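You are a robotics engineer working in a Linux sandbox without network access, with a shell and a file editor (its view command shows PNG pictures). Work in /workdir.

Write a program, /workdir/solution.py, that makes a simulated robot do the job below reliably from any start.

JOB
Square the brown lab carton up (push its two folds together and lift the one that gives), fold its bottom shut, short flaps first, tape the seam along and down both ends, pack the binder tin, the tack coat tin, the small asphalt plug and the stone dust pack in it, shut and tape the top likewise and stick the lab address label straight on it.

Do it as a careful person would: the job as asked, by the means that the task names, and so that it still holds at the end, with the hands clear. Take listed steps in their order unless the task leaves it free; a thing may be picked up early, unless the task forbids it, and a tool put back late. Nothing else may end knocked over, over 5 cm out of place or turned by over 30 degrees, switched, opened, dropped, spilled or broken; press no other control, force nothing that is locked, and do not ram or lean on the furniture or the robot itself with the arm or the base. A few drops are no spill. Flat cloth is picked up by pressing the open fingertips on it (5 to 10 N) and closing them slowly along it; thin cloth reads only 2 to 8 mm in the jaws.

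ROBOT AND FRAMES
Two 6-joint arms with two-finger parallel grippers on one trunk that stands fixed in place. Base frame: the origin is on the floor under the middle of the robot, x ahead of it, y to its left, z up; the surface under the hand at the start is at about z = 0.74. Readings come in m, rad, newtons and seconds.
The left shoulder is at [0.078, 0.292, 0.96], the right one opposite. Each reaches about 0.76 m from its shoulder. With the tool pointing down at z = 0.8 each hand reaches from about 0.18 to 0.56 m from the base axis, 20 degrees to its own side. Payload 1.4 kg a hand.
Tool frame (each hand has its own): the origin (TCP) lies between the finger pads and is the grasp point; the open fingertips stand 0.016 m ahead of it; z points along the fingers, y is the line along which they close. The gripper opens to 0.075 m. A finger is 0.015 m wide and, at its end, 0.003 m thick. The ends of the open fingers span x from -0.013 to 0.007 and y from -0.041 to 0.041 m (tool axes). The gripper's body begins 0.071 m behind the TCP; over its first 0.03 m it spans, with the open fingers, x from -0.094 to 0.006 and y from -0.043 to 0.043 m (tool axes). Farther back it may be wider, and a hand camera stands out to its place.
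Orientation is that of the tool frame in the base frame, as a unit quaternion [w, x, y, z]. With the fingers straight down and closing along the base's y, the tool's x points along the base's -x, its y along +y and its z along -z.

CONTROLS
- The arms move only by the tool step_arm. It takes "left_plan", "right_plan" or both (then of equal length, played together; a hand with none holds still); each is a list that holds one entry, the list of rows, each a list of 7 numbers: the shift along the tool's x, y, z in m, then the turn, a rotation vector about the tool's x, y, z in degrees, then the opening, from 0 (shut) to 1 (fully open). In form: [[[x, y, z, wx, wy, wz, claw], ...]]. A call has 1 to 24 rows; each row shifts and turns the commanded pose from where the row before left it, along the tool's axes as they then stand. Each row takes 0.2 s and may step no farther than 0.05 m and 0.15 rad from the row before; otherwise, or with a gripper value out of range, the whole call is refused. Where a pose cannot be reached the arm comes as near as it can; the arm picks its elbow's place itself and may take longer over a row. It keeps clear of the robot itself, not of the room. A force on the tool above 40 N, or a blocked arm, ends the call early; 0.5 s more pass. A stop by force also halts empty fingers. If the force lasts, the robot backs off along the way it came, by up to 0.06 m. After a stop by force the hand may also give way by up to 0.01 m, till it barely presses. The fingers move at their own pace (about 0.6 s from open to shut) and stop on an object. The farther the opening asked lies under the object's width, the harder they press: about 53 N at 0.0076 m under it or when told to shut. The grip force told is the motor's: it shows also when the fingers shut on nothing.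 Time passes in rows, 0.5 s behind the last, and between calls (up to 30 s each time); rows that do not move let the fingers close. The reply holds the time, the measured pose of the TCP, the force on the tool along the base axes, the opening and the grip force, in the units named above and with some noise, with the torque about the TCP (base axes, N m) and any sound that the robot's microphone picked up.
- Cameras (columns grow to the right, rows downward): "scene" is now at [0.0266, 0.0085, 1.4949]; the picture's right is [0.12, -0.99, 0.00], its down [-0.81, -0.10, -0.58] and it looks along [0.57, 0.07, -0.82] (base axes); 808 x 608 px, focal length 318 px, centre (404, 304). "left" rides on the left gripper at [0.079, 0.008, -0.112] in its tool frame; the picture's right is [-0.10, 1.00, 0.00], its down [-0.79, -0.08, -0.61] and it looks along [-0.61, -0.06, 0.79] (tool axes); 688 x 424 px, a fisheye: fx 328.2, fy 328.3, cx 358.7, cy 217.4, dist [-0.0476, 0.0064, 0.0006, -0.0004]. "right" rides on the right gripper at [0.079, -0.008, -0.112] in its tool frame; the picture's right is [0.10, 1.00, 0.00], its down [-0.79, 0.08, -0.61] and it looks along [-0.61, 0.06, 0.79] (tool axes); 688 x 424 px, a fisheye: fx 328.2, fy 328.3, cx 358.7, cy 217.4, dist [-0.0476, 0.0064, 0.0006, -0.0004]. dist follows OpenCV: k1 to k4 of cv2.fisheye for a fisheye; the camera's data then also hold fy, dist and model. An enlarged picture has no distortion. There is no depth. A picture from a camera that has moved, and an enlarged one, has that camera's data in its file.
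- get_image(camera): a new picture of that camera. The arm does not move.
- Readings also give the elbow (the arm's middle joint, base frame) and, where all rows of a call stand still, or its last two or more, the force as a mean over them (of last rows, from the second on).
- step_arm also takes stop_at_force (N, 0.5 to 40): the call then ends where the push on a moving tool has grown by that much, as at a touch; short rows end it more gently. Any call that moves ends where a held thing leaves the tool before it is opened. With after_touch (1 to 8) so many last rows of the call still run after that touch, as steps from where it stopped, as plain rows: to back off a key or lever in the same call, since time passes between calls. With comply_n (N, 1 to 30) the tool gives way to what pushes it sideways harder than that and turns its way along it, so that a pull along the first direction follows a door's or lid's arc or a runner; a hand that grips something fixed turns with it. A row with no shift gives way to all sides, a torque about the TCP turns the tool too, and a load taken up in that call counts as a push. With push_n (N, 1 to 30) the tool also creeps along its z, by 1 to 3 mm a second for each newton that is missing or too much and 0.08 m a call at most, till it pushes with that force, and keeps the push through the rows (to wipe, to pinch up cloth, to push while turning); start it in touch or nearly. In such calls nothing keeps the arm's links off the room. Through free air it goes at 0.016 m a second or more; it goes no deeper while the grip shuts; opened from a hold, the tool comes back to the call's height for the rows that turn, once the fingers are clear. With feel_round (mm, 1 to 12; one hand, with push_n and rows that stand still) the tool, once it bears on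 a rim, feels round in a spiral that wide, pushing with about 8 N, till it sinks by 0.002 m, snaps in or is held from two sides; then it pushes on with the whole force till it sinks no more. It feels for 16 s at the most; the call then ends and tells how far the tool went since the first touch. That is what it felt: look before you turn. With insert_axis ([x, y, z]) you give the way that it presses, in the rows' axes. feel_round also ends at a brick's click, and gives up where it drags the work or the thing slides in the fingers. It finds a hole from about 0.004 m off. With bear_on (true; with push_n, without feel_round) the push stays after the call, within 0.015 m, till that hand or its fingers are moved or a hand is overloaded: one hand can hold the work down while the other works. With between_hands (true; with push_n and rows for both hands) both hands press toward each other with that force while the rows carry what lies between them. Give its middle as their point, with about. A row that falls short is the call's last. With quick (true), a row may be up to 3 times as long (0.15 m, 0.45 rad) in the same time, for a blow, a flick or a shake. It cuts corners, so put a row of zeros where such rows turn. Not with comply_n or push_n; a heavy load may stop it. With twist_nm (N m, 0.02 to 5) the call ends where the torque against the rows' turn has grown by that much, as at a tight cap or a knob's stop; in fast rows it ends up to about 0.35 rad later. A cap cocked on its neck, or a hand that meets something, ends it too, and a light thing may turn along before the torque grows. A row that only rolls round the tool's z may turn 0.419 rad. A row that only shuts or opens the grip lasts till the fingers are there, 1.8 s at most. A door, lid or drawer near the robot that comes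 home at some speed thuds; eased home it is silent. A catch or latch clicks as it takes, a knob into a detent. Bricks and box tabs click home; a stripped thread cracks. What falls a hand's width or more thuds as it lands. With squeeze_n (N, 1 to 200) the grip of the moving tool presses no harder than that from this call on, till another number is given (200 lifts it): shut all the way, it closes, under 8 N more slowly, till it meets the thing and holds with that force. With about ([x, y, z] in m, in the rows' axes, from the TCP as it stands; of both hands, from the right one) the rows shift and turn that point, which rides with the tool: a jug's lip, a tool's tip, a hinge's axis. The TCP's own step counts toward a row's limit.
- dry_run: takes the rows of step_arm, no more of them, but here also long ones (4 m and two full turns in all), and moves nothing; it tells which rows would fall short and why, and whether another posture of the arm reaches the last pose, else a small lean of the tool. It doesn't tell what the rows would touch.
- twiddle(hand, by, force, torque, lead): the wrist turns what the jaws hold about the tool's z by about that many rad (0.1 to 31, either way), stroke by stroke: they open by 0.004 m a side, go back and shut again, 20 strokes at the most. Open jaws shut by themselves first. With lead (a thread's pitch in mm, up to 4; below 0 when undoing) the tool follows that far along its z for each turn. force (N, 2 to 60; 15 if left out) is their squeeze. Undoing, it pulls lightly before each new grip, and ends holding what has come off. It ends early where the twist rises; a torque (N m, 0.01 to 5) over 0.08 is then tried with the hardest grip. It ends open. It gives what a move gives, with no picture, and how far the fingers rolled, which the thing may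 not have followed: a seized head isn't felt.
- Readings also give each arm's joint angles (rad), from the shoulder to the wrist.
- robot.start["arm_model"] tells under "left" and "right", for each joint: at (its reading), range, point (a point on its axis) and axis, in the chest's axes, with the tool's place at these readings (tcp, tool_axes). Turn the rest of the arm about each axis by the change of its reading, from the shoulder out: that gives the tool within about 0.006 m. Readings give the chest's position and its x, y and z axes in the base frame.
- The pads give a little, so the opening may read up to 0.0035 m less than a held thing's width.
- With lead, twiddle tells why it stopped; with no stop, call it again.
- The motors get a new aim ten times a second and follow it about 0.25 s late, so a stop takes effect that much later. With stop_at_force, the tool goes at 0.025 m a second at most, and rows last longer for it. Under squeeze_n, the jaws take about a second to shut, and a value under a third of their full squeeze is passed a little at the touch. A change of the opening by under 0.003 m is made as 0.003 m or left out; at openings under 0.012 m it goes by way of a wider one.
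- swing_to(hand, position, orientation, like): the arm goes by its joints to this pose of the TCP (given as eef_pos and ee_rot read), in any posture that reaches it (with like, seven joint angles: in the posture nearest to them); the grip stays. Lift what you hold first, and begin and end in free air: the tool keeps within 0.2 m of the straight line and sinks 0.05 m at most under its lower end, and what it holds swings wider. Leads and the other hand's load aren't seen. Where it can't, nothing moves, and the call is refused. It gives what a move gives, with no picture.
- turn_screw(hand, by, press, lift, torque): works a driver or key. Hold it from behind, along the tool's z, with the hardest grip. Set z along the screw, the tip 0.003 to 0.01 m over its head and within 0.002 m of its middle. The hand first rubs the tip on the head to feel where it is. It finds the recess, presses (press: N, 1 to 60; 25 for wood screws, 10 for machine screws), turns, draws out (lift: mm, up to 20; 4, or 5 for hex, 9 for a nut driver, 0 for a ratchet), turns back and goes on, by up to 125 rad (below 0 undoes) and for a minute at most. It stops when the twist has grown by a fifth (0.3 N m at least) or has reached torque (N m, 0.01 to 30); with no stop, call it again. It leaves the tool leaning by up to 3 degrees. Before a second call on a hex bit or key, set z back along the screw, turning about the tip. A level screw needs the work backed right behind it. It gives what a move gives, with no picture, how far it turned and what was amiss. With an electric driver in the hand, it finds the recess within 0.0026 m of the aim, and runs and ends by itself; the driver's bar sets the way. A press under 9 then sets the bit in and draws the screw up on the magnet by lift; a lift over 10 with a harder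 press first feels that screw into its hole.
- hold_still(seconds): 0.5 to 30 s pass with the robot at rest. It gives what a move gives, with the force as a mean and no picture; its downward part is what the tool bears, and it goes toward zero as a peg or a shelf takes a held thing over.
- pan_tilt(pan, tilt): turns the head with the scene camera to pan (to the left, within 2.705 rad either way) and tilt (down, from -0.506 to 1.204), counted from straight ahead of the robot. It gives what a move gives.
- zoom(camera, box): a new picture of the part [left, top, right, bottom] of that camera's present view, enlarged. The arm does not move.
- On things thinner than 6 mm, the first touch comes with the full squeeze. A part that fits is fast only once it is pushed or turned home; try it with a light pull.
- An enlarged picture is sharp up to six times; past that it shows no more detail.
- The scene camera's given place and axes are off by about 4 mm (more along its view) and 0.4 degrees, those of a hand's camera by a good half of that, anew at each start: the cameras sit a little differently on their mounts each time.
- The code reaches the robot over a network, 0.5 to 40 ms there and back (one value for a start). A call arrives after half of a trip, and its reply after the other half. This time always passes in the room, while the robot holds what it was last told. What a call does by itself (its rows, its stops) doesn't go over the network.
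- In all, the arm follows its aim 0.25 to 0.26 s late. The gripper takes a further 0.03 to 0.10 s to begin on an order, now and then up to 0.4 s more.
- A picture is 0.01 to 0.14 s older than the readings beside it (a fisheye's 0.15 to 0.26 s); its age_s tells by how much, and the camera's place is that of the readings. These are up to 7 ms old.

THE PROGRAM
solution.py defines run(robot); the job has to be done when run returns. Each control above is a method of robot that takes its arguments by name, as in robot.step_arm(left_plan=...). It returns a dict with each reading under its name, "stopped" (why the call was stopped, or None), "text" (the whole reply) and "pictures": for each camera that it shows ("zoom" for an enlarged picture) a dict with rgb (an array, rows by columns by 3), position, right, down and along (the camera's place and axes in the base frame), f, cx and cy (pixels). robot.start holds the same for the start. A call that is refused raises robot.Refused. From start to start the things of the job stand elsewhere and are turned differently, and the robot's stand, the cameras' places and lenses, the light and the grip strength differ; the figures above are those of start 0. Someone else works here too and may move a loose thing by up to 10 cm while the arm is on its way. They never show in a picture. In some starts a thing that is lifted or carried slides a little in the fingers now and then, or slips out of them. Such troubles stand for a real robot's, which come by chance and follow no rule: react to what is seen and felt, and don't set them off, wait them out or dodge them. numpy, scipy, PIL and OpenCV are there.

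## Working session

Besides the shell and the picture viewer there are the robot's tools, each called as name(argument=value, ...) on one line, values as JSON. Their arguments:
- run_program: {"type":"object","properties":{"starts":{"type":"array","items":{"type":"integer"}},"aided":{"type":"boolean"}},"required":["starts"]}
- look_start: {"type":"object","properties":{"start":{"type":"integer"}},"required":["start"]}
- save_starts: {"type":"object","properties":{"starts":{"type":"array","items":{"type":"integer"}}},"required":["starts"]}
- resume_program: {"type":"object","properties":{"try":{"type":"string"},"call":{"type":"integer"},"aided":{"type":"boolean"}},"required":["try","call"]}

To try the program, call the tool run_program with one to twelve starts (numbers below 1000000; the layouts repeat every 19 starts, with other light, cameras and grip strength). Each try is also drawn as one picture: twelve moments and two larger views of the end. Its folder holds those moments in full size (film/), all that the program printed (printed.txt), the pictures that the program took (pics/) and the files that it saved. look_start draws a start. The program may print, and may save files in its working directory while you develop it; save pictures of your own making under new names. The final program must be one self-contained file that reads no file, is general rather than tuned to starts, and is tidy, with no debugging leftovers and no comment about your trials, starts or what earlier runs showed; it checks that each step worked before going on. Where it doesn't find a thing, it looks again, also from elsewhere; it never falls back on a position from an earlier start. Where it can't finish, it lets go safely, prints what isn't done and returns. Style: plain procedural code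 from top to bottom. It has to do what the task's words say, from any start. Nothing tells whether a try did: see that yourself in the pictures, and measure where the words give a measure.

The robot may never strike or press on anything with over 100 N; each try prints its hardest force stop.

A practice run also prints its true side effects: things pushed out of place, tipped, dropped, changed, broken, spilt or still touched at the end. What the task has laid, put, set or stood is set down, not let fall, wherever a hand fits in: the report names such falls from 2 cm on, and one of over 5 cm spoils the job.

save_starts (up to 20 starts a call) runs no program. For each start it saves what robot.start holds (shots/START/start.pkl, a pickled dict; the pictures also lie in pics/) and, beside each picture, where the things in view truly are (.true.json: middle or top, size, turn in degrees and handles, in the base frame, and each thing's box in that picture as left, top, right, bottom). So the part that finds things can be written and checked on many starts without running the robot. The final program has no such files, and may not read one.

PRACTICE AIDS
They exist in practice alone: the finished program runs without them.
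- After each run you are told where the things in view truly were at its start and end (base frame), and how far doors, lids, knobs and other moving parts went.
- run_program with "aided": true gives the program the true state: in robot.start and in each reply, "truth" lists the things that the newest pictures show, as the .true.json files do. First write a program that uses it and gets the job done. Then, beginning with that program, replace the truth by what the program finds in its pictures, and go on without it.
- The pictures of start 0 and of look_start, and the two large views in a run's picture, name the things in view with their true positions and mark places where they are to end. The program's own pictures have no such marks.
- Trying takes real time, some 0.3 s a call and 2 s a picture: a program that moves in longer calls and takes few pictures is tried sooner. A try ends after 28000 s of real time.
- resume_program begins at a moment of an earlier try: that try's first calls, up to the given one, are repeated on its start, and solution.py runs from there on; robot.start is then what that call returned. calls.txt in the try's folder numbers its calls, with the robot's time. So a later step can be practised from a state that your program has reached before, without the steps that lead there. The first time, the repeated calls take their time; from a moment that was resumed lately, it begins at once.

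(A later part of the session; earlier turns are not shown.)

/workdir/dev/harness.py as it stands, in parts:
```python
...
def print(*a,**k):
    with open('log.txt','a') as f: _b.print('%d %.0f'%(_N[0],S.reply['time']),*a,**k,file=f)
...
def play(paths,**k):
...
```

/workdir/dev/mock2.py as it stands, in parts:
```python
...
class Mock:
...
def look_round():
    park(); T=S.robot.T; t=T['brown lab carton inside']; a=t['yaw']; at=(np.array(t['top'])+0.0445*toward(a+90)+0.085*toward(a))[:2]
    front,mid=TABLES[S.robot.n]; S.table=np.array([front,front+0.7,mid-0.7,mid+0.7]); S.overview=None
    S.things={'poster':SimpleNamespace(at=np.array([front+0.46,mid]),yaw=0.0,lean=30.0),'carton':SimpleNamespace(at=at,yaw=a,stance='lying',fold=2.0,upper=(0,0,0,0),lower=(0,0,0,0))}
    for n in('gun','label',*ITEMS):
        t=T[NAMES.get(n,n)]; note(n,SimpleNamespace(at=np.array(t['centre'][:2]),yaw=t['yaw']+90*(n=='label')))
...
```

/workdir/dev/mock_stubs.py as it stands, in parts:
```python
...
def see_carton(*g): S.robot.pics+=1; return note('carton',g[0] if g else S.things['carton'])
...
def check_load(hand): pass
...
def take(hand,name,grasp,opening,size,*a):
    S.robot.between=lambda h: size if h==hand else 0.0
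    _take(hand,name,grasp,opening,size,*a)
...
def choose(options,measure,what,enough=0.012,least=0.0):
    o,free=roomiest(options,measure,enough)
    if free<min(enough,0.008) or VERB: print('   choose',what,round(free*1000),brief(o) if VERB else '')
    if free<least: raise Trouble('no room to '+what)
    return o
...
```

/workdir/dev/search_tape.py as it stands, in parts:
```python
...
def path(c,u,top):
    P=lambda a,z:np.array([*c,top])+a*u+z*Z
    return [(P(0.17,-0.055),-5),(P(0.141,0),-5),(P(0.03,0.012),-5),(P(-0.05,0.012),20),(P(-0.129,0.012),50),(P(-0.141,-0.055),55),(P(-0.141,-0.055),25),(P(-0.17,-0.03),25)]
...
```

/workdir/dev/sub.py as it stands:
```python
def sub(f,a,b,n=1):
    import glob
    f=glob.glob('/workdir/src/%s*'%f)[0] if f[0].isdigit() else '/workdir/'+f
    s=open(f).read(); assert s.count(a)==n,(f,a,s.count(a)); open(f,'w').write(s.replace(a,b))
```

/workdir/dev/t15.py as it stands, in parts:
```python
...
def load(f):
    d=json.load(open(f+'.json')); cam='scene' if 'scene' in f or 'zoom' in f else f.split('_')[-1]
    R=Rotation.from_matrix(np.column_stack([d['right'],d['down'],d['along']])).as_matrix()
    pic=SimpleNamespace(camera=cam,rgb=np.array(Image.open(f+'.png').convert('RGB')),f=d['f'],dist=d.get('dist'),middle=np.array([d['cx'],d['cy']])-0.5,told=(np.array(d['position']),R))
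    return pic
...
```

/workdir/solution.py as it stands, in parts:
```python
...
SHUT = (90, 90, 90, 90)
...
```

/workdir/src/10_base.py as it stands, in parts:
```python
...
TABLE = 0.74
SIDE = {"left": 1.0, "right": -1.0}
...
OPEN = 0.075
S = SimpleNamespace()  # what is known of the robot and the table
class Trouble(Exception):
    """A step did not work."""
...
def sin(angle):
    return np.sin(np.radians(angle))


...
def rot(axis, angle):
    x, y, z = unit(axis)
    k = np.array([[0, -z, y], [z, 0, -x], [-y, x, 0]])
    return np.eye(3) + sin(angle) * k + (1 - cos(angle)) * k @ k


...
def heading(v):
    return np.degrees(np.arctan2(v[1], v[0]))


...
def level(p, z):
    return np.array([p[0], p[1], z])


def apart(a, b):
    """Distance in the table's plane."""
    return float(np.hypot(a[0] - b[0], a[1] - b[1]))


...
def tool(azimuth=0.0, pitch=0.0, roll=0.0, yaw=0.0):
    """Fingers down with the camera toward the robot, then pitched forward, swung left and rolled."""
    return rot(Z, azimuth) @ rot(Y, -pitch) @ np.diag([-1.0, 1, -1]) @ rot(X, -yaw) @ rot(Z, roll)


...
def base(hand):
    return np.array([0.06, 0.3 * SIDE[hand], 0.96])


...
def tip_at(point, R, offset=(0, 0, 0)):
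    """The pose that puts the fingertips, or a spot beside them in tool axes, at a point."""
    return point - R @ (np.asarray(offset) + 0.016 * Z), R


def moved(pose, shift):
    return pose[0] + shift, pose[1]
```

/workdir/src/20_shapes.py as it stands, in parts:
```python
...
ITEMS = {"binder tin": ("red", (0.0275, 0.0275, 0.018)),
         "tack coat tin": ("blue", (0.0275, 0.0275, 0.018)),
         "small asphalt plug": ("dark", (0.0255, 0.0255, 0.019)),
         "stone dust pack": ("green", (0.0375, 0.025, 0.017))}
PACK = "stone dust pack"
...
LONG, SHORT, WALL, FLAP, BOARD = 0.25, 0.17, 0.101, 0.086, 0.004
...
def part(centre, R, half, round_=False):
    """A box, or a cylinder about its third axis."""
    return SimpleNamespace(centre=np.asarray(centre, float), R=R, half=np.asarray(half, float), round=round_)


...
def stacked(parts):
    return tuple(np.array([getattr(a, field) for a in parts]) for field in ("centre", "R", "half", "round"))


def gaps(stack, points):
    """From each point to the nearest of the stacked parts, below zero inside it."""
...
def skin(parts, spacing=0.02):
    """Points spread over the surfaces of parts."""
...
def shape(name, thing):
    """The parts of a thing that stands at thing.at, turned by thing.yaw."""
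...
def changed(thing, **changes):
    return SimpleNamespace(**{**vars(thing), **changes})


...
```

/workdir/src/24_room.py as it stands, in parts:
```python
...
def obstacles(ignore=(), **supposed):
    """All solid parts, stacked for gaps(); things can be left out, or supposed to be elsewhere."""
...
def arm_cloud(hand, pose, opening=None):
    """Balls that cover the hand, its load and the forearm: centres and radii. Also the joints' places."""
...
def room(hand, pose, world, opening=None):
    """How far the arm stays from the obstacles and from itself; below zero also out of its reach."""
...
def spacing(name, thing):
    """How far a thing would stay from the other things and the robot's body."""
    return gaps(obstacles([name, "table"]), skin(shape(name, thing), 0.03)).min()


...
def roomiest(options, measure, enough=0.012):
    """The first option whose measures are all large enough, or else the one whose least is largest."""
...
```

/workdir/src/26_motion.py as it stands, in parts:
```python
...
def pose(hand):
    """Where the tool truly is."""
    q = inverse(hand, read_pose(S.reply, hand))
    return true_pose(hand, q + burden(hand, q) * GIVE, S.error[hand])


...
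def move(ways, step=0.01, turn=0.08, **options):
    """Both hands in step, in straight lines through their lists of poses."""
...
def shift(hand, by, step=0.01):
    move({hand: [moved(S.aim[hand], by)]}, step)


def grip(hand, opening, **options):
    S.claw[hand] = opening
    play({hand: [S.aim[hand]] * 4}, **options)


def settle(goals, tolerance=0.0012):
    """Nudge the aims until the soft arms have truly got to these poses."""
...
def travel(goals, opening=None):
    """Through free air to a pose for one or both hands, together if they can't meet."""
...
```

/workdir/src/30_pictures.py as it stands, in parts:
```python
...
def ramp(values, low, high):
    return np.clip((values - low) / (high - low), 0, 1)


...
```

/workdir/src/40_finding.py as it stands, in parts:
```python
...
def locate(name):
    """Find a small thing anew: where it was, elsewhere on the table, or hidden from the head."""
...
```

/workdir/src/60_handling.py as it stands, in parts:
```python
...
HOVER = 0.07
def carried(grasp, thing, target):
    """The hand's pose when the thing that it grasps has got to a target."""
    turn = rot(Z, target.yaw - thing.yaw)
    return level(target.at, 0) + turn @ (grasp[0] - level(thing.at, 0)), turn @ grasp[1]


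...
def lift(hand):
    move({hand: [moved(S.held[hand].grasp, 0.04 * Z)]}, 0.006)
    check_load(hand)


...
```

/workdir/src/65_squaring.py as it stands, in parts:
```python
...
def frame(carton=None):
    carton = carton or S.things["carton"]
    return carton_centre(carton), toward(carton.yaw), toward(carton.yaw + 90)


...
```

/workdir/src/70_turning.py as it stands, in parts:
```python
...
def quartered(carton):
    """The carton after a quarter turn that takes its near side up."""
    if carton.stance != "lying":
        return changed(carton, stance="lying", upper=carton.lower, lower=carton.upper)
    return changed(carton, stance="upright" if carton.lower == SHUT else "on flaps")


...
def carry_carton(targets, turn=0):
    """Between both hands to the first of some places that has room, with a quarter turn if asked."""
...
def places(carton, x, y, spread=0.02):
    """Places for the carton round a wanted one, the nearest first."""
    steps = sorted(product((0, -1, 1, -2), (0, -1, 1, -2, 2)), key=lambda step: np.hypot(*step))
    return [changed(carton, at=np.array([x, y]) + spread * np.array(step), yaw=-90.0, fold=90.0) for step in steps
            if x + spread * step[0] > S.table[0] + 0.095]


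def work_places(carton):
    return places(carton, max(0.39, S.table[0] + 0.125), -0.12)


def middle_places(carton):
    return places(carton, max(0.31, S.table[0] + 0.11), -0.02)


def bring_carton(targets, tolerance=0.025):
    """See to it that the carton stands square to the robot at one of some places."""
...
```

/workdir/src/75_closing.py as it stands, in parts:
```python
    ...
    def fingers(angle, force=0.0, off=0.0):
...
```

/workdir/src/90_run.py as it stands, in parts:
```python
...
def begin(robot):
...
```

```bash
cd /workdir; cat > dev/t22.py <<'E'
import sys; sys.argv=['x','-q']
exec(open('/workdir/dev/mock2.py').read().split("if __name__")[0])
for n in range(19):
    M=Mock(n); M.n=n; begin(M); look_round()
    s='%2d front %.2f mid %.2f '%(n,S.table[0],S.things['poster'].at[1])
    for k in ITEMS:
        t=S.things[k]; r={h:apart(t.at,base(h)) for h in SIDE}; h=min(r,key=r.get)
        s+='| %s %.2f %5.2f %s%.3f%s'%(k[:3],*t.at,h[0],r[h],'*' if r[h]>0.67 else ' ')
        if k==PACK: s+=' %4.0f'%((t.yaw-heading(t.at-base(h)[:2])+90)%180-90)
    g=S.things['gun']; f=S.things['feeder']; print(s,'| gun %.2f %.2f | fd %.2f %.2f %.0f'%(*g.at,*f.at,f.yaw))
E
python3 dev/t22.py; sed -n 110,200p src/60_handling.py
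```

```text
 0 front 0.28 mid 0.04 | bin 0.66 -0.01 r0.665 | tac 0.73 -0.35 r0.674*| sma 0.76 -0.27 r0.702*| sto 0.67  0.18 l0.623   -14 | gun 0.50 -0.25 | fd 0.41 0.37 37
 1 front 0.25 mid 0.00 | bin 0.62  0.18 l0.569 | tac 0.63 -0.47 r0.592 | sma 0.70 -0.36 r0.641 | sto 0.68  0.32 l0.623   -76 | gun 0.42 -0.32 | fd 0.43 0.33 0
 2 front 0.13 mid 0.10 | bin 0.49  0.14 l0.457 | tac 0.57 -0.21 r0.517 | sma 0.50  0.03 l0.516 | sto 0.53  0.23 l0.470    47 | gun 0.32 -0.22 | fd 0.33 0.43 0
 3 front 0.13 mid -0.02 | bin 0.54  0.12 l0.511 | tac 0.61 -0.47 r0.577 | sma 0.65 -0.34 r0.590 | sto 0.53  0.36 l0.471    48 | gun 0.32 -0.34 | fd 0.33 0.29 8
 4 front 0.23 mid 0.00 | bin 0.67  0.34 l0.610 | tac 0.69 -0.44 r0.640 | sma 0.62  0.05 l0.614 | sto 0.56  0.42 l0.512    -1 | gun 0.42 -0.32 | fd 0.43 0.33 0
 5 front 0.13 mid 0.00 | bin 0.56  0.33 l0.497 | tac 0.54 -0.41 r0.491 | sma 0.52 -0.07 r0.519 | sto 0.44  0.46 l0.408    72 | gun 0.32 -0.32 | fd 0.33 0.33 0
 6 front 0.27 mid 0.06 | bin 0.63  0.36 l0.577 | tac 0.76 -0.34 r0.699*| sma 0.66  0.18 l0.615 | sto 0.54  0.38 l0.483   -23 | gun 0.50 -0.23 | fd 0.42 0.44 2
 7 front 0.23 mid -0.06 | bin 0.66  0.19 l0.605 | tac 0.54 -0.55 r0.538 | sma 0.68 -0.45 r0.639 | sto 0.71  0.27 l0.648     9 | gun 0.43 -0.36 | fd 0.45 0.26 -7
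 8 front 0.12 mid -0.06 | bin 0.52  0.07 l0.517 | tac 0.73 -0.37 r0.679*| sma 0.56 -0.05 r0.557 | sto 0.50  0.40 l0.449    69 | gun 0.42 -0.35 | fd 0.28 0.31 -17
 9 front 0.27 mid 0.05 | bin 0.69  0.06 l0.675*| tac 0.66 -0.10 r0.630 | sma 0.72 -0.34 r0.659 | sto 0.64  0.31 l0.575    28 | gun 0.47 -0.27 | fd 0.48 0.38 0
10 front 0.15 mid 0.10 | bin 0.35  0.55 l0.379 | tac 0.66 -0.29 r0.596 | sma 0.56 -0.19 r0.512 | sto 0.51  0.34 l0.455    78 | gun 0.32 -0.23 | fd 0.32 0.42 2
11 front 0.24 mid 0.10 | bin 0.32  0.40 l0.278 | tac 0.72 -0.35 r0.665 | sma 0.70 -0.25 r0.642 | sto 0.63  0.57 l0.633   -17 | gun 0.41 -0.21 | fd 0.45 0.47 33
12 front 0.13 mid 0.07 | bin 0.53  0.20 l0.483 | tac 0.54 -0.25 r0.485 | sma 0.53  0.10 l0.512 | sto 0.63  0.31 l0.574   -12 | gun 0.31 -0.26 | fd 0.40 0.38 -5
13 front 0.12 mid 0.07 | bin 0.47  0.31 l0.413 | tac 0.55 -0.27 r0.493 | sma 0.52  0.14 l0.485 | sto 0.46  0.51 l0.450   -24 | gun 0.32 -0.27 | fd 0.31 0.39 -36
14 front 0.18 mid -0.06 | bin 0.56 -0.02 r0.571 | tac 0.63 -0.57 r0.633 | sma 0.63 -0.37 r0.577 | sto 0.59  0.24 l0.532     8 | gun 0.36 -0.39 | fd 0.38 0.25 -8
15 front 0.18 mid 0.05 | bin 0.57  0.14 l0.534 | tac 0.68 -0.22 r0.628 | sma 0.64 -0.42 r0.592 | sto 0.60  0.48 l0.574   -63 | gun 0.37 -0.28 | fd 0.46 0.44 -16
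16 front 0.24 mid 0.05 | bin 0.31  0.41 l0.275 | tac 0.58 -0.42 r0.532 | sma 0.67 -0.26 r0.608 | sto 0.61  0.33 l0.550     1 | gun 0.42 -0.27 | fd 0.43 0.38 0
17 front 0.17 mid -0.05 | bin 0.54  0.20 l0.495 | tac 0.45 -0.57 r0.479 | sma 0.57  0.06 l0.566 | sto 0.64  0.35 l0.586   -46 | gun 0.36 -0.33 | fd 0.41 0.30 35
18 front 0.12 mid -0.05 | bin 0.57  0.28 l0.508 | tac 0.53 -0.22 r0.478 | sma 0.57 -0.42 r0.523 | sto 0.45  0.36 l0.392   -30 | gun 0.32 -0.37 | fd 0.33 0.28 0
            for pitch, along in product((0, 12, -12), (-0.075, -0.06))]


def taping_grasp(gun):
    """By the handle, with the camera toward the roller."""
    return level(gun.at, GUN_Z) + rot(Z, gun.yaw) @ TAPING_GRIP, tool(gun.yaw - 180)


def regauge_gun():
    """The gun may slide and swivel in the fingers; the hand's camera tells how it now lies in them.
    The first look, while it is still flat on the table, is the zero for the swivel."""
    load, looks, (p, R) = S.held["right"], LOOKS["gun"], pose("right")

    def grasp(n):
        turn = load.grasp[1] @ rot(Y, n[2])
        return load.grasp[0] + turn @ [n[0], 0, n[1]], turn

    def parts_for(n):
        turn = R @ grasp(n)[1].T
        return placed(looks.parts[1:], p + turn @ (level(load.thing.at, GUN_Z) - grasp(n)[0]), turn @ rot(Z, load.thing.yaw))

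    view = aimed(photo("right"), parts_for(np.zeros(3))[0].centre, 0.09, 300)
    fit = match(view, "red", parts_for, np.zeros(3), [0.004, 0, 3])
    if fit.share < 0.85:
        raise Trouble("the gun does not lie right in the fingers")
    load.grasp = grasp(fit.numbers - vars(load).setdefault("zero", fit.numbers[2] * Z))


def take_gun(grasp):
    take("right", "gun", grasp, GUN_OPENING, 0.022, 4.9, 200)


def move_gun(targets, for_taping):
    """Carry the gun to the first of some places that has room."""
    gun, here = S.things["gun"], obstacles()

    def measures(option):
        target, grasp = option
        yield from access("right", grasp, here, GUN_OPENING)
        yield spacing("gun", target) - 0.02 * for_taping
        there = obstacles(gun=target)
        yield from access("right", carried(grasp, gun, target), there, GUN_OPENING)
        if for_taping:
            yield from access("right", taping_grasp(target), there, GUN_OPENING)

    grasps = sorted(moving_grasps(gun), key=lambda grasp: -min(0.012, *access("right", grasp, here, GUN_OPENING)))
    enough = min(0.012, *access("right", grasps[0], here, GUN_OPENING)) - 0.002
    target, grasp = choose(product(targets, grasps[:3]), measures, "put the gun down", enough)
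    take_gun(grasp)
    lift("right")
    if S.gun_home is None:
        S.gun_home = S.held["right"].thing
    put_down("right", target)
    if apart(locate("gun").at, target.at) > 0.025:
        raise Trouble("the gun is not where it was put")


def stage_gun():
    """Out of the carton's way, and turned so that it can be taken for taping."""
    locate("gun")
    front, _, right, _ = S.table
    stages = [SimpleNamespace(at=(base("right") + reach * toward(azimuth))[:2], yaw=azimuth + turn)
              for reach, azimuth, turn in product((0.3, 0.34, 0.38, 0.42), range(-75, 0, 8), (95, 80, 110))]
    hubs = [(stage, stage.at + (rot(Z, stage.yaw) @ GUN_HUB)[:2]) for stage in stages]
    move_gun([stage for stage, (x, y) in sorted(hubs, key=lambda pair: max(pair[1][1], -0.58))
              if x > front + 0.075 and y > right + 0.075], True)


def return_gun():
    locate("gun")
    move_gun([changed(S.gun_home, at=S.gun_home.at + (dx, dy)) for dx, dy in product((0, 0.02, -0.02), (0, -0.02, 0.02))], False)
```

```bash
cd /workdir; cat > dev/t23.py <<'E'
import sys; sys.argv=['x','-q']
exec(open('/workdir/dev/mock2.py').read().split("if __name__")[0])
M=Mock(0); M.n=0; begin(M); S.things={}; w=obstacles()
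for lean in (0,12,-12):
  print('lean',lean)
  for off in (0,20,40,55,70,90,110):
    s='off %3d '%off
    for pitch in (0,15,30,45,55,62):
        R=tool(off,pitch,0,lean); ok=[]
        for r in np.arange(0.3,0.76,0.005):
            c=level(base('left')+r*X,TABLE+0.018); g=tip_at(c+0.006*R[:,2]+0.01*ramp(pitch,35,55)*Z,R)
            if room('left',g,w,OPEN)>0.001: ok.append(r)
        s+='| %2d %s '%(pitch,'%.3f t%2.0f'%(max(ok),1000*(arm_cloud('left',g,OPEN)[0][:-10,2].min()-TABLE)) if ok else '   --    ')
    print(s)
E
python3 dev/t23.py; cat src/40_finding.py
```

```text
lean 0
off   0 |  0 0.485 t12 | 15 0.550 t10 | 30 0.620 t 9 | 45 0.680 t14 | 55 0.710 t12 | 62    --     
off  20 |  0 0.490 t12 | 15 0.550 t10 | 30 0.610 t 9 | 45 0.670 t14 | 55 0.700 t12 | 62    --     
off  40 |  0 0.495 t12 | 15 0.545 t10 | 30 0.595 t 9 | 45 0.640 t14 | 55 0.670 t12 | 62    --     
off  55 |  0 0.505 t12 | 15 0.540 t10 | 30 0.580 t 9 | 45 0.610 t14 | 55 0.630 t12 | 62    --     
off  70 |  0 0.515 t12 | 15 0.535 t10 | 30 0.555 t 9 | 45 0.570 t14 | 55 0.575 t12 | 62    --     
off  90 |  0 0.530 t12 | 15 0.530 t10 | 30 0.525 t 9 | 45 0.510 t14 | 55 0.490 t12 | 62    --     
off 110 |  0 0.545 t12 | 15 0.520 t10 | 30    --     | 45    --     | 55    --     | 62    --     
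lean 12
off   0 |  0 0.485 t 4 | 15 0.550 t 2 | 30 0.615 t 2 | 45 0.675 t 8 | 55 0.705 t 8 | 62    --     
off  20 |  0 0.470 t 4 | 15 0.530 t 2 | 30 0.590 t 2 | 45 0.645 t 8 | 55 0.680 t 8 | 62    --     
off  40 |  0 0.465 t 4 | 15 0.510 t 2 | 30 0.555 t 2 | 45 0.600 t 8 | 55 0.625 t 8 | 62    --     
off  55 |  0 0.460 t 4 | 15 0.495 t 2 | 30 0.530 t 2 | 45 0.555 t 8 | 55 0.570 t 8 | 62    --     
off  70 |  0 0.465 t 4 | 15 0.485 t 2 | 30 0.500 t 2 | 45 0.510 t 8 | 55 0.510 t 8 | 62    --     
off  90 |  0 0.475 t 4 | 15 0.475 t 2 | 30 0.465 t 2 | 45 0.435 t 8 | 55    --     | 62    --     
off 110 |  0 0.495 t 4 | 15 0.470 t 2 | 30    --     | 45    --     | 55    --     | 62    --     
lean -12
off   0 |  0 0.485 t 4 | 15 0.550 t 2 | 30 0.615 t 2 | 45 0.675 t 8 | 55 0.705 t 8 | 62    --     
off  20 |  0 0.505 t 4 | 15 0.565 t 2 | 30 0.630 t 2 | 45 0.685 t 8 | 55 0.715 t 8 | 62    --     
off  40 |  0 0.525 t 4 | 15 0.580 t 2 | 30 0.630 t 2 | 45 0.675 t 8 | 55 0.700 t 8 | 62    --     
off  55 |  0 0.545 t 4 | 15 0.585 t 2 | 30 0.620 t 2 | 45 0.655 t 8 | 55 0.675 t 8 | 62    --     
off  70 |  0 0.560 t 4 | 15 0.585 t 2 | 30 0.610 t 2 | 45 0.625 t 8 | 55 0.635 t 8 | 62    --     
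off  90 |  0 0.580 t 4 | 15 0.580 t 2 | 30 0.580 t 2 | 45 0.570 t 8 | 55 0.560 t 8 | 62    --     
off 110 |  0 0.595 t 4 | 15 0.570 t 2 | 30 0.540 t 2 | 45    --     | 55    --     | 62    --     
# ---------------------------------------------------------------- finding the things

def patch(centre, half, round_=False):
    return part(centre, np.eye(3), half, round_)


def look(colour, z, radius, parts, paints=(1,)):
    """A thing's colour, the height and radius to look at, and its parts that have the colour (1) or hide it (0)."""
    return SimpleNamespace(colour=colour, z=z, radius=radius, parts=parts, paints=paints)


TIN = [patch(-0.005 * Z, (0.0268, 0.0268, 0.013), True), patch(0.013 * Z, (0.0275, 0.0275, 0.005), True),
       patch(0.018 * Z, (0.0245, 0.0245, 0), True)]
LOOKS = {"gun": look("red", GUN_Z, 0.2, [patch((-0.089, -0.018, 0), (0.062, 0.0098, 0.0148)),
                                         patch(GUN_HUB + 0.0265 * Z, (0.036, 0.036, 0), True)], (1, 1)),
         "label": look("white", LABEL_Z, 0.11, [patch(0 * Z, (*LABEL / 2, 0))]),
         "binder tin": look("red", 0.758, 0.08, TIN, (1, 0, 1)),
         "tack coat tin": look("blue", 0.758, 0.08, TIN, (1, 0, 1)),
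         "small asphalt plug": look("dark", 0.759, 0.08, [patch(0 * Z, ITEMS["small asphalt plug"][1], True)]),
         PACK: look("green", 0.757, 0.09, [patch(0 * Z, ITEMS[PACK][1]), patch(0.017 * Z, (0.028, 0.0185, 0))], (1, 0))}
MAP_STEP = 0.003


def table_map(picture, colour, z, ignore=()):
    """A colour's likeness seen from straight above, and the place of each cell."""
    grid = np.stack(np.meshgrid(np.arange(0.08, 1.1, MAP_STEP), np.arange(-0.9, 0.9, MAP_STEP), [z]), -1)[:, :, 0]
    image = likeness(picture.rgb, table_colour(picture), colour) * (1 - hidden(picture, ignore))
    return sample(picture, image, grid), grid


def blob(picture, colour, z, radius, ignore=()):
    """The place on the table where a colour best fills a disc and not the ring round it."""
    values, grid = table_map(picture, colour, z, ignore)
    front, back, right, left = S.table
    on_table = (grid[..., 0] > front) & (grid[..., 0] < back - 0.03) & (grid[..., 1] > right + 0.03) & (grid[..., 1] < left - 0.03)
    reach = int(1.6 * radius / MAP_STEP)
    distance = np.hypot(*(np.indices((2 * reach + 1,) * 2) - reach)) * MAP_STEP
    disc, ring = distance < radius, (distance > 1.25 * radius) & (distance < 1.6 * radius)
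    response = cv2.filter2D(values, -1, np.float32(disc / disc.sum() - ring / ring.sum())) * on_table
    return grid[np.unravel_index(response.argmax(), response.shape)]


def find_table(picture):
    """Front, back, right and left edge. The robot's plate may hide the front one."""
    values, grid = table_map(picture, "table", TABLE)
    xs, ys = grid[0, :, 0], grid[:, 0, 1]
    depth, span = int(0.7 / MAP_STEP), int(1.4 / MAP_STEP)
    across = np.convolve(values[:, (xs > 0.35) & (xs < 0.75)].mean(1) - 0.3, np.ones(span), "valid")
    right = ys[across.argmax()]
    profile = values[(ys > right + 0.03) & (ys < right + 1.37)].mean(0)
    drop = np.convolve(profile, np.r_[-np.ones(6), np.ones(6)], "same")
    back = xs[depth:][drop[depth:-6].argmax()]
    return np.array([back - 0.7, back, right, right + 1.4])


def find_poster(picture):
    """The instruction sheet that leans at the back of the table."""
    view = aimed(picture, np.array([S.table[0] + 0.53, S.table[2:].mean(), TABLE + 0.12]), 0.42, 600)
    white = likeness(view.rgb, view.grey, "white") * (1 - hidden(view))
    shapes = cv2.findContours(np.uint8(white > 0.5), cv2.RETR_EXTERNAL, cv2.CHAIN_APPROX_SIMPLE)[0]
    inner = [cv2.convexHull(a) for a in shapes if a.min() > 0]
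    if not inner:
        raise Trouble("the instruction sheet is not in view")
    view.rgb[:] = view.grey
    cv2.fillConvexPoly(view.rgb, max(inner, key=cv2.contourArea), (1.4 * view.grey).clip(0, 255).tolist())

    def sheet(n):
        return SimpleNamespace(at=n[:2], yaw=n[2], lean=POSTER_LEAN)

    fit = match(view, "white", lambda n: shape("poster", sheet(n)), [S.table[0] + 0.46, S.table[2:].mean(), 0], [0.03, 0.03, 3])
    if fit.share < 0.85:
        raise Trouble("the instruction sheet is not in view")
    return sheet(fit.numbers)


def refine(name, picture, guess):
    """A small thing's place from one picture, near a guess; None if it isn't seen there."""
    looks = LOOKS[name]
    view = aimed(picture, level(guess.at, looks.z), looks.radius, 300)
    others = [other for other in S.things if other != name and other != "poster" and (name, other) != ("label", "feeder")]
    away = 0.018 * toward(heading(view.R[:, 2]))[:2]
    starts = {"gun": [(0, 0)], "label": [(0, 0), (0, -30), (0, 30)], PACK: [(0, a) for a in range(0, 180, 30)]}.get(name)

    def parts_for(n):
        return placed(looks.parts, level(n, looks.z), rot(Z, n[2]))

    fit = max((match(view, looks.colour, parts_for, [*(guess.at[:2] + step * away), guess.yaw + turn],
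                     [0.012, 0.012, 8 * bool(starts)], others, looks.paints)
               for step, turn in starts or [(0, 0), (-1, 0), (1, 0)]), key=lambda fit: fit.score)
    if fit.share > 0.65 and fit.visible > (0.2 if name == "gun" else 0.45):
        return SimpleNamespace(at=fit.numbers[:2], yaw=fit.numbers[2])
    return None


def search(name, picture):
    """A first guess of a small thing's place from a picture of the whole table."""
    colour, z = LOOKS[name].colour, LOOKS[name].z
    others = [other for other in S.things if other != name and (name, other) != ("label", "feeder")]
    if name == "label":
        return SimpleNamespace(at=blob(picture, colour, z, 0.048, others), yaw=0.0)
    if name != "gun":
        return SimpleNamespace(at=blob(picture, colour, z, 0.035 if name == PACK else 0.028, others), yaw=0.0)
    hub = blob(picture, "gun", GUN_Z, 0.054, others)
    red = likeness(picture.rgb, table_colour(picture), "red")
    yaws = np.arange(-180, 180, 2.0)
    handle = np.linspace([-0.15, -0.018, 0], [-0.04, -0.018, 0], 12) - GUN_HUB
    yaw = yaws[sample(picture, red, np.array([hub + handle @ rot(Z, a).T for a in yaws])).mean(1).argmax()]
    return SimpleNamespace(at=hub - rot(Z, yaw) @ GUN_HUB, yaw=yaw)


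def note(name, thing):
    if name == "label":
        thing.yaw = (thing.yaw + 90) % 180 - 90
        S.things["feeder"] = changed(thing, at=thing.at + 0.026 * toward(thing.yaw)[:2])
    S.things[name] = thing
    return thing


def seen_from_head(name, guess):
    for _ in range(3):
        thing = refine(name, close_up(level(guess.at, LOOKS[name].z), LOOKS[name].radius), guess)
        if not thing or apart(thing.at, guess.at) < 0.02:
            return thing
        guess = thing
    return None


def seen_from_hands(name):
    """Search the table with the hands' cameras."""
    for (hand, side), (x, y) in product(SIDE.items(), ((0.55, 0.42), (0.55, 0.15), (0.35, 0.52))):
        stop = next(viewpoints(hand, np.array([x, side * y, TABLE]), unit([-0.3, 0.2 * side, 1]), 0.28, 0.38), None)
        if stop:
            park(OTHER[hand])
            travel({hand: stop})
            wait(0.5)
            picture = photo(hand)
            thing = refine(name, picture, search(name, picture))
            if thing and apart(thing.at, (x, side * y)) < 0.25:
                return thing
    return None


def locate(name):
    """Find a small thing anew: where it was, elsewhere on the table, or hidden from the head."""
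    survey()
    thing = name in S.things and seen_from_head(name, S.things[name])
    thing = thing or seen_from_head(name, search(name, S.overview)) or seen_from_hands(name)
    if not thing:
        raise Trouble(f"the {name} was not found")
    return note(name, thing)


def survey():
    """With the arms out of the way, note the small things that have been moved."""
    park()
    S.overview = photo("scene")
    for name in [name for name in LOOKS if name in S.things]:
        known = S.things[name]
        thing = refine(name, S.overview, known)
        if not thing or apart(thing.at, known.at) > 0.012:
            guess = search(name, S.overview)
            if apart(guess.at, known.at) < 0.13 and (thing := seen_from_head(name, guess)):
                note(name, thing)


def see_carton(*guesses):
    """Fit the carton's place, and its fold angle while no flaps hold it square; keep the guess that fits best."""
    guesses = guesses or [S.things["carton"]]
    centre = carton_centre(guesses[0])
    view = aimed(close_up(centre, 0.3), centre, 0.34)

    def fitted(guess):
        loose = guess.fold > FLAT and not any(guess.upper + guess.lower)
        fit = match(view, "card", lambda n: shape("carton", changed(guess, at=n[:2], yaw=n[2], fold=n[3])),
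                    [*guess.at[:2], guess.yaw, guess.fold], [0.016, 0.016, 5, 6 * loose], ["gun"])
        return fit, changed(guess, at=fit.numbers[:2], yaw=fit.numbers[2], fold=fit.numbers[3])

    fit, carton = max(map(fitted, guesses), key=lambda pair: pair[0].score)
    if fit.share < 0.85 or fit.visible < 0.35:
        raise Trouble("the carton is not seen as it should be")
    return note("carton", carton)


def find_flat_carton():
    values, grid = table_map(S.overview, "bare card", TABLE + 0.012, ["poster", "gun"])
    solid = cv2.morphologyEx(np.uint8(values > 0.5), cv2.MORPH_OPEN, np.ones((7, 7), np.uint8))
    count, labels, stats, _ = cv2.connectedComponentsWithStats(cv2.dilate(solid, np.ones((5, 5), np.uint8)))
    if count < 2:
        raise Trouble("the flat carton is not in view")
    points = grid[labels == 1 + stats[1:, cv2.CC_STAT_AREA].argmax()]
    way = np.linalg.eigh(np.cov(points[:, :2].T))[1][:, 1]
    see_carton(SimpleNamespace(at=points.mean(0)[:2], yaw=heading(way) % 180 - 180, stance="lying", fold=FLAT,
                               upper=(0, 0, 0, 0), lower=(0, 0, 0, 0)))


def look_round():
    """Find the table and what the head sees on it."""
    park()
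    S.overview, S.things = photo("scene"), {name: S.things[name] for name in S.things if name == "poster"}
    S.table = find_table(S.overview)
    if "poster" not in S.things:
        note("poster", find_poster(S.overview))
    for name in ("gun", "carton", "label", *ITEMS):
        if name == "carton":
            find_flat_carton()
        elif thing := seen_from_head(name, search(name, S.overview)):
            note(name, thing)


def find_things():
    look_round()
    for name in LOOKS:
        if name not in S.things:
            locate(name)
```

```bash
cd /workdir; python3 - <<'E'
import sys; sys.path.insert(0,'dev')
from sub import sub
sub('60','''def access(hand, pose, world, opening):
    """The room at a pose and above it."""
    return (room(hand, moved(pose, height * Z), world, opening) for height in (0, HOVER))
''','''def above(pose, height):
    return moved(pose, height * (Z - pose[1][:, 2]) / 2)


def access(hand, pose, world, opening):
    """The room at a pose and above it."""
    return (room(hand, above(pose, height), world, opening) for height in (0, HOVER))
''')
sub('60','travel({hand: moved(grasp, HOVER * Z)}, opening)','travel({hand: above(grasp, HOVER)}, opening)')
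sub('60','move({hand: [moved(grasp, 0.015 * Z)]}, 0.012)','move({hand: [above(grasp, 0.02)]}, 0.012)')
sub('60','move({hand: [moved(S.held[hand].grasp, 0.04 * Z)]}, 0.006)','move({hand: [above(S.held[hand].grasp, 0.04)]}, 0.006)')
sub('60','''    travel({hand: moved(goal, 0.04 * Z)})
    check_load(hand)
    move({hand: [moved(goal, 0.012 * Z)]})
    settle({hand: moved(goal, 0.012 * Z)}, 0.002)
    shift(hand, -0.013 * Z, 0.004)
    S.held[hand], S.things[load.name] = None, target
    play({hand: [S.aim[hand]] * 2})
    grip(hand, load.opening)
    shift(hand, HOVER * Z, 0.015)
''','''    travel({hand: above(goal, 0.04)})
    lower(hand, goal, load.opening)
    S.things[load.name] = target
    move({hand: [above(S.aim[hand], HOVER)]}, 0.015)
''')
sub('60','''def put_down(hand, target):''','''def lower(hand, goal, opening):
    """Set the load down and let go of it."""
    check_load(hand)
    move({hand: [above(goal, 0.012)]})
    settle({hand: above(goal, 0.012)}, 0.002)
    move({hand: [above(S.aim[hand], -0.015)]}, 0.004)
    check_load(hand)
    S.held[hand] = None
    play({hand: [S.aim[hand]] * 2})
    grip(hand, opening)


def put_down(hand, target):''')
sub('70',"if turn else (0, 15, -15, 30, 45)","if turn else (0, 15, -15, 30, -30, 45, -45)")
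sub('70','''def middle_places(carton):
    return places(carton, max(0.31, S.table[0] + 0.11), -0.02)


''','''def turning_places(carton):
    return work_places(carton)[:1] + [changed(place, yaw=yaw) for y, yaw in ((-0.08, -90.0), (-0.12, -102.0))
                                      for place in places(carton, max(0.37, S.table[0] + 0.125), y)[:9]]


''')
sub('70','''        after = quartered(carton)
        carry_carton(work_places(after)[:1] * (stance == "on flaps") + places(after, max(0.35, S.table[0] + 0.125), -0.06), 90)
''','''        carry_carton(turning_places(quartered(carton)), 90)
''')
sub('90','''         ("square the carton up", square_carton),
''','''         ("slide the flat carton into place", drag_flat_carton),
         *((f"keep the {name} within reach", keep_in_reach, name) for name in ITEMS),
         ("square the carton up", square_carton),
''')
sub('90','''         ("fold its top shut", fold_flaps),
''','''         *((f"pack the {name}", pack, name) for name in SLOTS),
         ("fold its top shut", fold_flaps),
''')
E
cat > src/80_packing.py <<'E'
# ---------------------------------------------------------------- packing

SLOTS = {"binder tin": (1, None), PACK: (-1, None),  # two stacks that the short flaps can swing past:
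         "tack coat tin": (1, "binder tin"), "small asphalt plug": (-1, PACK)}  # the side, and what lies under
SNUG = 0.008


def item_width(name):
    return 2 * ITEMS[name][1][1]


def item_grasps(hand, name, item, pitches=(0, 15, 30, 43, 50, 55)):
    """Ways to grip a thing by its sides, the plainest first. A box turns into line with the fingers."""
    radial = heading(item.at - base(hand)[:2])
    ways = [(off, 0) for off in (0, 30, -30, 60, -60, 90, -90)]
    if name == PACK:
        off = (item.yaw - radial + 90) % 180 - 90
        sense = np.sign(off)
        ways = [(off, 0), (off - 180 * sense, 0), (off - 12 * sense, 0), (off - 22 * sense, 0), (off - 22 * sense, -12 * sense)]
    for (off, lean), pitch in product(ways, pitches):
        R = tool(radial + off, pitch, 0, lean)
        height = ITEMS[name][1][2] + 0.01 * ramp(pitch, 35, 55) + 0.0005 * abs(lean)
        yield tip_at(level(item.at, TABLE + height) + 0.006 * R[:, 2], R)


def best_grasp(name, item, world, hands=SIDE, **limits):
    """A hand and its grasp, and the room that they have."""
    hands = sorted(hands, key=lambda hand: apart(base(hand), item.at))
    return roomiest([(hand, grasp) for hand in hands for grasp in item_grasps(hand, name, item, **limits)],
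                    lambda option: access(*option, world, OPEN), SNUG)


def take_item(hand, name, grasp):
    take(hand, name, grasp, OPEN, item_width(name), 1.2, 18)
    lift(hand)


def move_item(name, xs, ys, suits):
    """Carry a thing to the nearest free place that suits."""
    item, world = S.things[name], obstacles([name])
    (hand, grasp), free = best_grasp(name, item, world)
    if free < 0:
        raise Trouble(f"the {name} is out of reach")

    def measures(target):
        yield spacing(name, target) - 0.025
        yield from access(hand, carried(grasp, item, target), world, OPEN)
        yield suits(target)

    spots = sorted((np.array(spot) for spot in product(xs, ys) if spot[0] > S.table[0] + 0.06), key=lambda spot: apart(spot, item.at))
    swing = heading(item.at - base(hand)[:2])
    target = choose((SimpleNamespace(at=spot, yaw=item.yaw + heading(spot - base(hand)[:2]) - swing + turn)
                     for spot, turn in product(spots, (0, 30, -30))), measures, f"put the {name} down", SNUG)
    take_item(hand, name, grasp)
    put_down(hand, target)


def keep_in_reach(name):
    """Move a thing aside if the carton is going to stand too close in front of it."""
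    standing = changed(work_places(S.things["carton"])[0], stance="upright")
    worlds = [obstacles([name, "table"], carton=changed(standing, at=standing.at + (0.015, dy))) for dy in (-0.025, 0.025)]

    def suits(item):
        clear = gaps(stacked(shape("carton", standing)), skin(shape(name, item))).min() - 0.05
        return min(clear, *(best_grasp(name, item, world)[1] for world in worlds))

    if suits(locate(name)) < 0.004 and -0.3 < S.things[name].at[1] < 0.2:
        move_item(name, np.arange(0.5, 0.66, 0.05), np.r_[-0.55:-0.36:0.06, 0.16:0.5:0.06], suits)


def slot(name):
    """The hand's pose for letting go of a thing in the carton. It leans away from the long wall."""
    carton, (side, under) = S.things["carton"], SLOTS[name]
    centre, u, v = frame()
    floor = S.packed[under].centre[2] + S.packed[under].half[2] if under else TABLE + BOARD + 0.002
    world = stacked(shape("carton", carton) + [a for other, a in S.packed.items() if other != under])
    half = ITEMS[name][1]

    def poses(option):
        across, tilt = option
        R = rot(u, side * tilt) @ tool(carton.yaw + 180)
        middle = level(centre + side * across * v, floor + half[2] + half[1] * sin(tilt))
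        return tip_at(middle + 0.006 * R[:, 2], R), part(level(middle, floor + half[2]), rot(Z, carton.yaw), half, name != PACK)

    def measures(option):
        goal = poses(option)[0]
        return (room("right", moved(goal, -back * goal[1][:, 2]), world, item_width(name) + 0.008) for back in (0, 0.04, 0.08, 0.12))

    return poses(choose(product((0.034, 0.032, 0.036, 0.038, 0.04), (8, 10, 12, 14, 16)), measures, f"pack the {name}"))


def pack(name):
    """The right hand takes a thing from straight above; one that lies too far for that is brought nearer first."""
    bring_carton(work_places)
    for _ in range(3):
        world = obstacles([name])
        (_, grasp), free = best_grasp(name, locate(name), world, ["right"], pitches=[0])
        if free > 0.004:
            break
        move_item(name, np.arange(0.24, 0.53, 0.04), np.r_[-0.5:-0.33:0.04, 0.06:0.2:0.025],
                  lambda target: best_grasp(name, target, world, ["right"], pitches=[0])[1])
    else:
        raise Trouble(f"the {name} can't be taken from above")
    take_item("right", name, grasp)
    see_carton()
    goal, solid = slot(name)
    over = moved(goal, -0.195 * goal[1][:, 2])
    travel({"right": over})
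    check_load("right")
    move({"right": [moved(goal, -0.09 * goal[1][:, 2])]}, 0.015)
    settle({"right": moved(goal, -0.09 * goal[1][:, 2])}, 0.002)
    lower("right", goal, item_width(name) + 0.008)
    S.packed[name] = solid
    move({"right": [moved(S.aim["right"], -0.04 * goal[1][:, 2])]}, 0.008)
    move({"right": [over]}, 0.02)


E
cat >> dev/mock_stubs.py <<'E'
_lower=lower
def lower(hand,goal,opening): _lower(hand,goal,opening); S.robot.between=lambda h:0.0
E
python3 dev/mock2.py -q -v 9 2>&1 | grep -v '^  *File\|^     \|^$' | cut -c1-200
```

```text
look_round cpu 0.0 sim 5
calibrate cpu 0.8 sim 38
find_things cpu 0.0 sim 0
   choose put the gun down 14 [(0.37 -0.59 37) [[ 0.395 -0.302  0.772] z[ 0.2   0.04 -0.98]]]
stage_gun cpu 0.1 sim 22
   choose open the carton 53 (0.38 -0.10 -90)
   choose open the carton 53 (0.38 -0.10 -90)
drag_flat_carton cpu 0.1 sim 21
keep_in_reach binder tin cpu 0.0 sim 0
keep_in_reach tack coat tin cpu 0.0 sim 0
keep_in_reach small asphalt plug cpu 0.0 sim 0
keep_in_reach stone dust pack cpu 0.0 sim 0
   choose open the carton 53 (0.38 -0.10 -90)
square_carton cpu 0.3 sim 107
   choose carry the carton 14 [(0.39 -0.08 -90) [-0.0 0.03]]
turn_carton on flaps cpu 0.4 sim 23
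   choose put the carton 152 (0.39 -0.12 -90)
   choose carry the carton 19 [(0.39 -0.12 -90) [0 0.0]]
   choose put the carton 152 (0.39 -0.12 -90)
fold_flaps cpu 0.5 sim 105
   choose put the carton 152 (0.39 -0.12 -90)
   choose tape the left wall 39 85
tape_seam cpu 0.8 sim 122
   choose carry the carton 19 [(0.39 -0.12 -90) [0 0]]
   choose carry the carton 4 [(0.39 -0.06 -90) [-0.015 0.03]]
turn_carton upright cpu 4.0 sim 60
   choose put the carton 152 (0.39 -0.12 -90)
   choose carry the carton 19 [(0.39 -0.12 -90) [0 0.025]]
   choose put the carton 152 (0.39 -0.12 -90)
   choose put the binder tin down 12 (0.36 0.11 -190)
   choose pack the binder tin 3 [0.034 16]
pack binder tin cpu 2.2 sim 75
   choose put the carton 152 (0.39 -0.12 -90)
   choose put the stone dust pack down 8 (0.36 0.13 -210)
   choose pack the stone dust pack -1 [0.034 10]
    goal, solid = slot(name)
    return poses(choose(product((0.034, 0.032, 0.036, 0.038, 0.04), (8, 10, 12, 14, 16)), measures, f"pack the {name}"))
Trouble: no room to pack the stone dust pack
== 9: t=620 calls=248 pics=65 cpu=10.0 
```

```bash
cd /workdir; cat > dev/t24.py <<'E'
import sys; sys.argv=['x','-q']
exec(open('/workdir/dev/mock2.py').read().split("if __name__")[0])
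M=Mock(0); M.n=0; begin(M)
carton=SimpleNamespace(at=np.array([0.39,-0.12]),yaw=-90.0,stance='upright',fold=90.0,upper=(0,0,0,0),lower=SHUT); S.things={'carton':carton}
centre,u,v=frame()
def table(name,side,floor,others,extra=0.008):
    half=ITEMS[name][1]; print(name,side,round(floor-TABLE,3))
    for across in (0.03,0.034,0.038,0.042,0.046):
        s='  %.3f '%across
        for tilt in (4,8,12,16,20):
            R = rot(u, side * tilt) @ tool(carton.yaw + 180)
            middle = level(centre + side * across * v, floor + half[2] + half[1] * sin(tilt))
            g=tip_at(middle + 0.006 * R[:, 2], R)
            pts=[arm_cloud('right',moved(g,-b*R[:,2]),item_width(name)+extra)[0][:-10] for b in (0,0.02,0.04,0.06,0.08,0.12)]
            P=np.vstack(pts); w=[a for a in shape('carton',carton)]
            walls=[w[k] for k in(0,3,6,9)]; flaps=[w[k] for k in (1,4,7,10)]
            s+='| t%2d w%3.0f f%3.0f o%3.0f '%(tilt,1000*gaps(stacked(walls),P).min(),1000*gaps(stacked(flaps),P).min(),1000*gaps(stacked(others),P).min() if others else 99)
        print(s)
def solid(name,side,across,floor): h=ITEMS[name][1]; return part(level(centre+side*across*v,floor+h[2]),rot(Z,-90),h,name!=PACK)
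F=TABLE+0.005
table('binder tin',1,F,[])
A=solid('binder tin',1,0.038,F)
table(PACK,-1,F,[A]); B=solid(PACK,-1,0.038,F)
table('tack coat tin',1,F+0.036,[B]); C=solid('tack coat tin',1,0.034,F+0.036)
table('small asphalt plug',-1,F+0.034,[A,C])
E
python3 dev/t24.py
```

```text
binder tin 1 0.005
  0.030 | t 4 w -0 f  1 o 99 | t 8 w  4 f  6 o 99 | t12 w  8 f 11 o 99 | t16 w 13 f  9 o 99 | t20 w 18 f -1 o 99 
  0.034 | t 4 w -1 f -2 o 99 | t 8 w -0 f  2 o 99 | t12 w  4 f  8 o 99 | t16 w  9 f  9 o 99 | t20 w 14 f  3 o 99 
  0.038 | t 4 w -2 f -2 o 99 | t 8 w -1 f -2 o 99 | t12 w  0 f  4 o 99 | t16 w  5 f  6 o 99 | t20 w 11 f  4 o 99 
  0.042 | t 4 w -1 f -2 o 99 | t 8 w -1 f -1 o 99 | t12 w -2 f -0 o 99 | t16 w  1 f  3 o 99 | t20 w  7 f  6 o 99 
  0.046 | t 4 w -2 f -2 o 99 | t 8 w -1 f -2 o 99 | t12 w -1 f -2 o 99 | t16 w -2 f  2 o 99 | t20 w  3 f  2 o 99 
stone dust pack -1 0.005
  0.030 | t 4 w  2 f  3 o  3 | t 8 w  6 f  9 o  1 | t12 w 11 f 14 o -0 | t16 w 16 f 11 o -2 | t20 w 21 f  1 o -4 
  0.034 | t 4 w -2 f -1 o  3 | t 8 w  2 f  5 o  1 | t12 w  7 f 10 o -0 | t16 w 12 f 13 o -1 | t20 w 17 f  2 o -2 
  0.038 | t 4 w -1 f -2 o  6 | t 8 w -2 f  1 o  4 | t12 w  3 f  6 o  3 | t16 w  8 f  9 o  3 | t20 w 13 f  5 o  2 
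  0.042 | t 4 w -2 f -1 o 10 | t 8 w -1 f -1 o  8 | t12 w -1 f  2 o  7 | t16 w  4 f  6 o  6 | t20 w  9 f  8 o  6 
  0.046 | t 4 w -1 f -2 o 13 | t 8 w -2 f -2 o 12 | t12 w -1 f -2 o 11 | t16 w -0 f  4 o 10 | t20 w  5 f  5 o  8 
tack coat tin 1 0.041
  0.030 | t 4 w  6 f -0 o 16 | t 8 w 10 f  4 o 16 | t12 w 15 f  8 o 16 | t16 w 17 f 13 o 17 | t20 w 20 f  7 o 17 
  0.034 | t 4 w  2 f -2 o 19 | t 8 w  6 f -0 o 19 | t12 w 11 f  4 o 19 | t16 w 13 f  9 o 20 | t20 w 16 f 11 o 20 
  0.038 | t 4 w -1 f -1 o 22 | t 8 w  4 f -2 o 22 | t12 w  7 f  0 o 22 | t16 w  9 f  5 o 23 | t20 w 12 f 10 o 24 
  0.042 | t 4 w -1 f -2 o 25 | t 8 w  1 f -1 o 25 | t12 w  3 f -2 o 26 | t16 w  5 f  1 o 27 | t20 w  8 f  6 o 27 
  0.046 | t 4 w -1 f -2 o 28 | t 8 w -1 f -2 o 29 | t12 w -1 f -2 o 29 | t16 w  1 f -2 o 30 | t20 w  4 f  2 o 30 
small asphalt plug -1 0.039
  0.030 | t 4 w  8 f  2 o -1 | t 8 w 11 f  6 o -1 | t12 w 16 f 10 o -1 | t16 w 19 f 15 o -2 | t20 w 22 f  9 o -4 
  0.034 | t 4 w  4 f -2 o  3 | t 8 w  7 f  2 o  1 | t12 w 13 f  6 o -0 | t16 w 15 f 11 o -2 | t20 w 18 f 13 o -4 
  0.038 | t 4 w -0 f -2 o  3 | t 8 w  4 f -2 o  1 | t12 w  9 f  2 o -0 | t16 w 11 f  7 o -2 | t20 w 14 f 12 o -2 
  0.042 | t 4 w  0 f -1 o  6 | t 8 w  3 f -2 o  4 | t12 w  5 f -2 o  3 | t16 w  7 f  3 o  2 | t20 w 10 f  8 o  2 
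  0.046 | t 4 w -1 f -2 o  9 | t 8 w -1 f -2 o  8 | t12 w  1 f -2 o  7 | t16 w  3 f -1 o  6 | t20 w  6 f  4 o  5 
```

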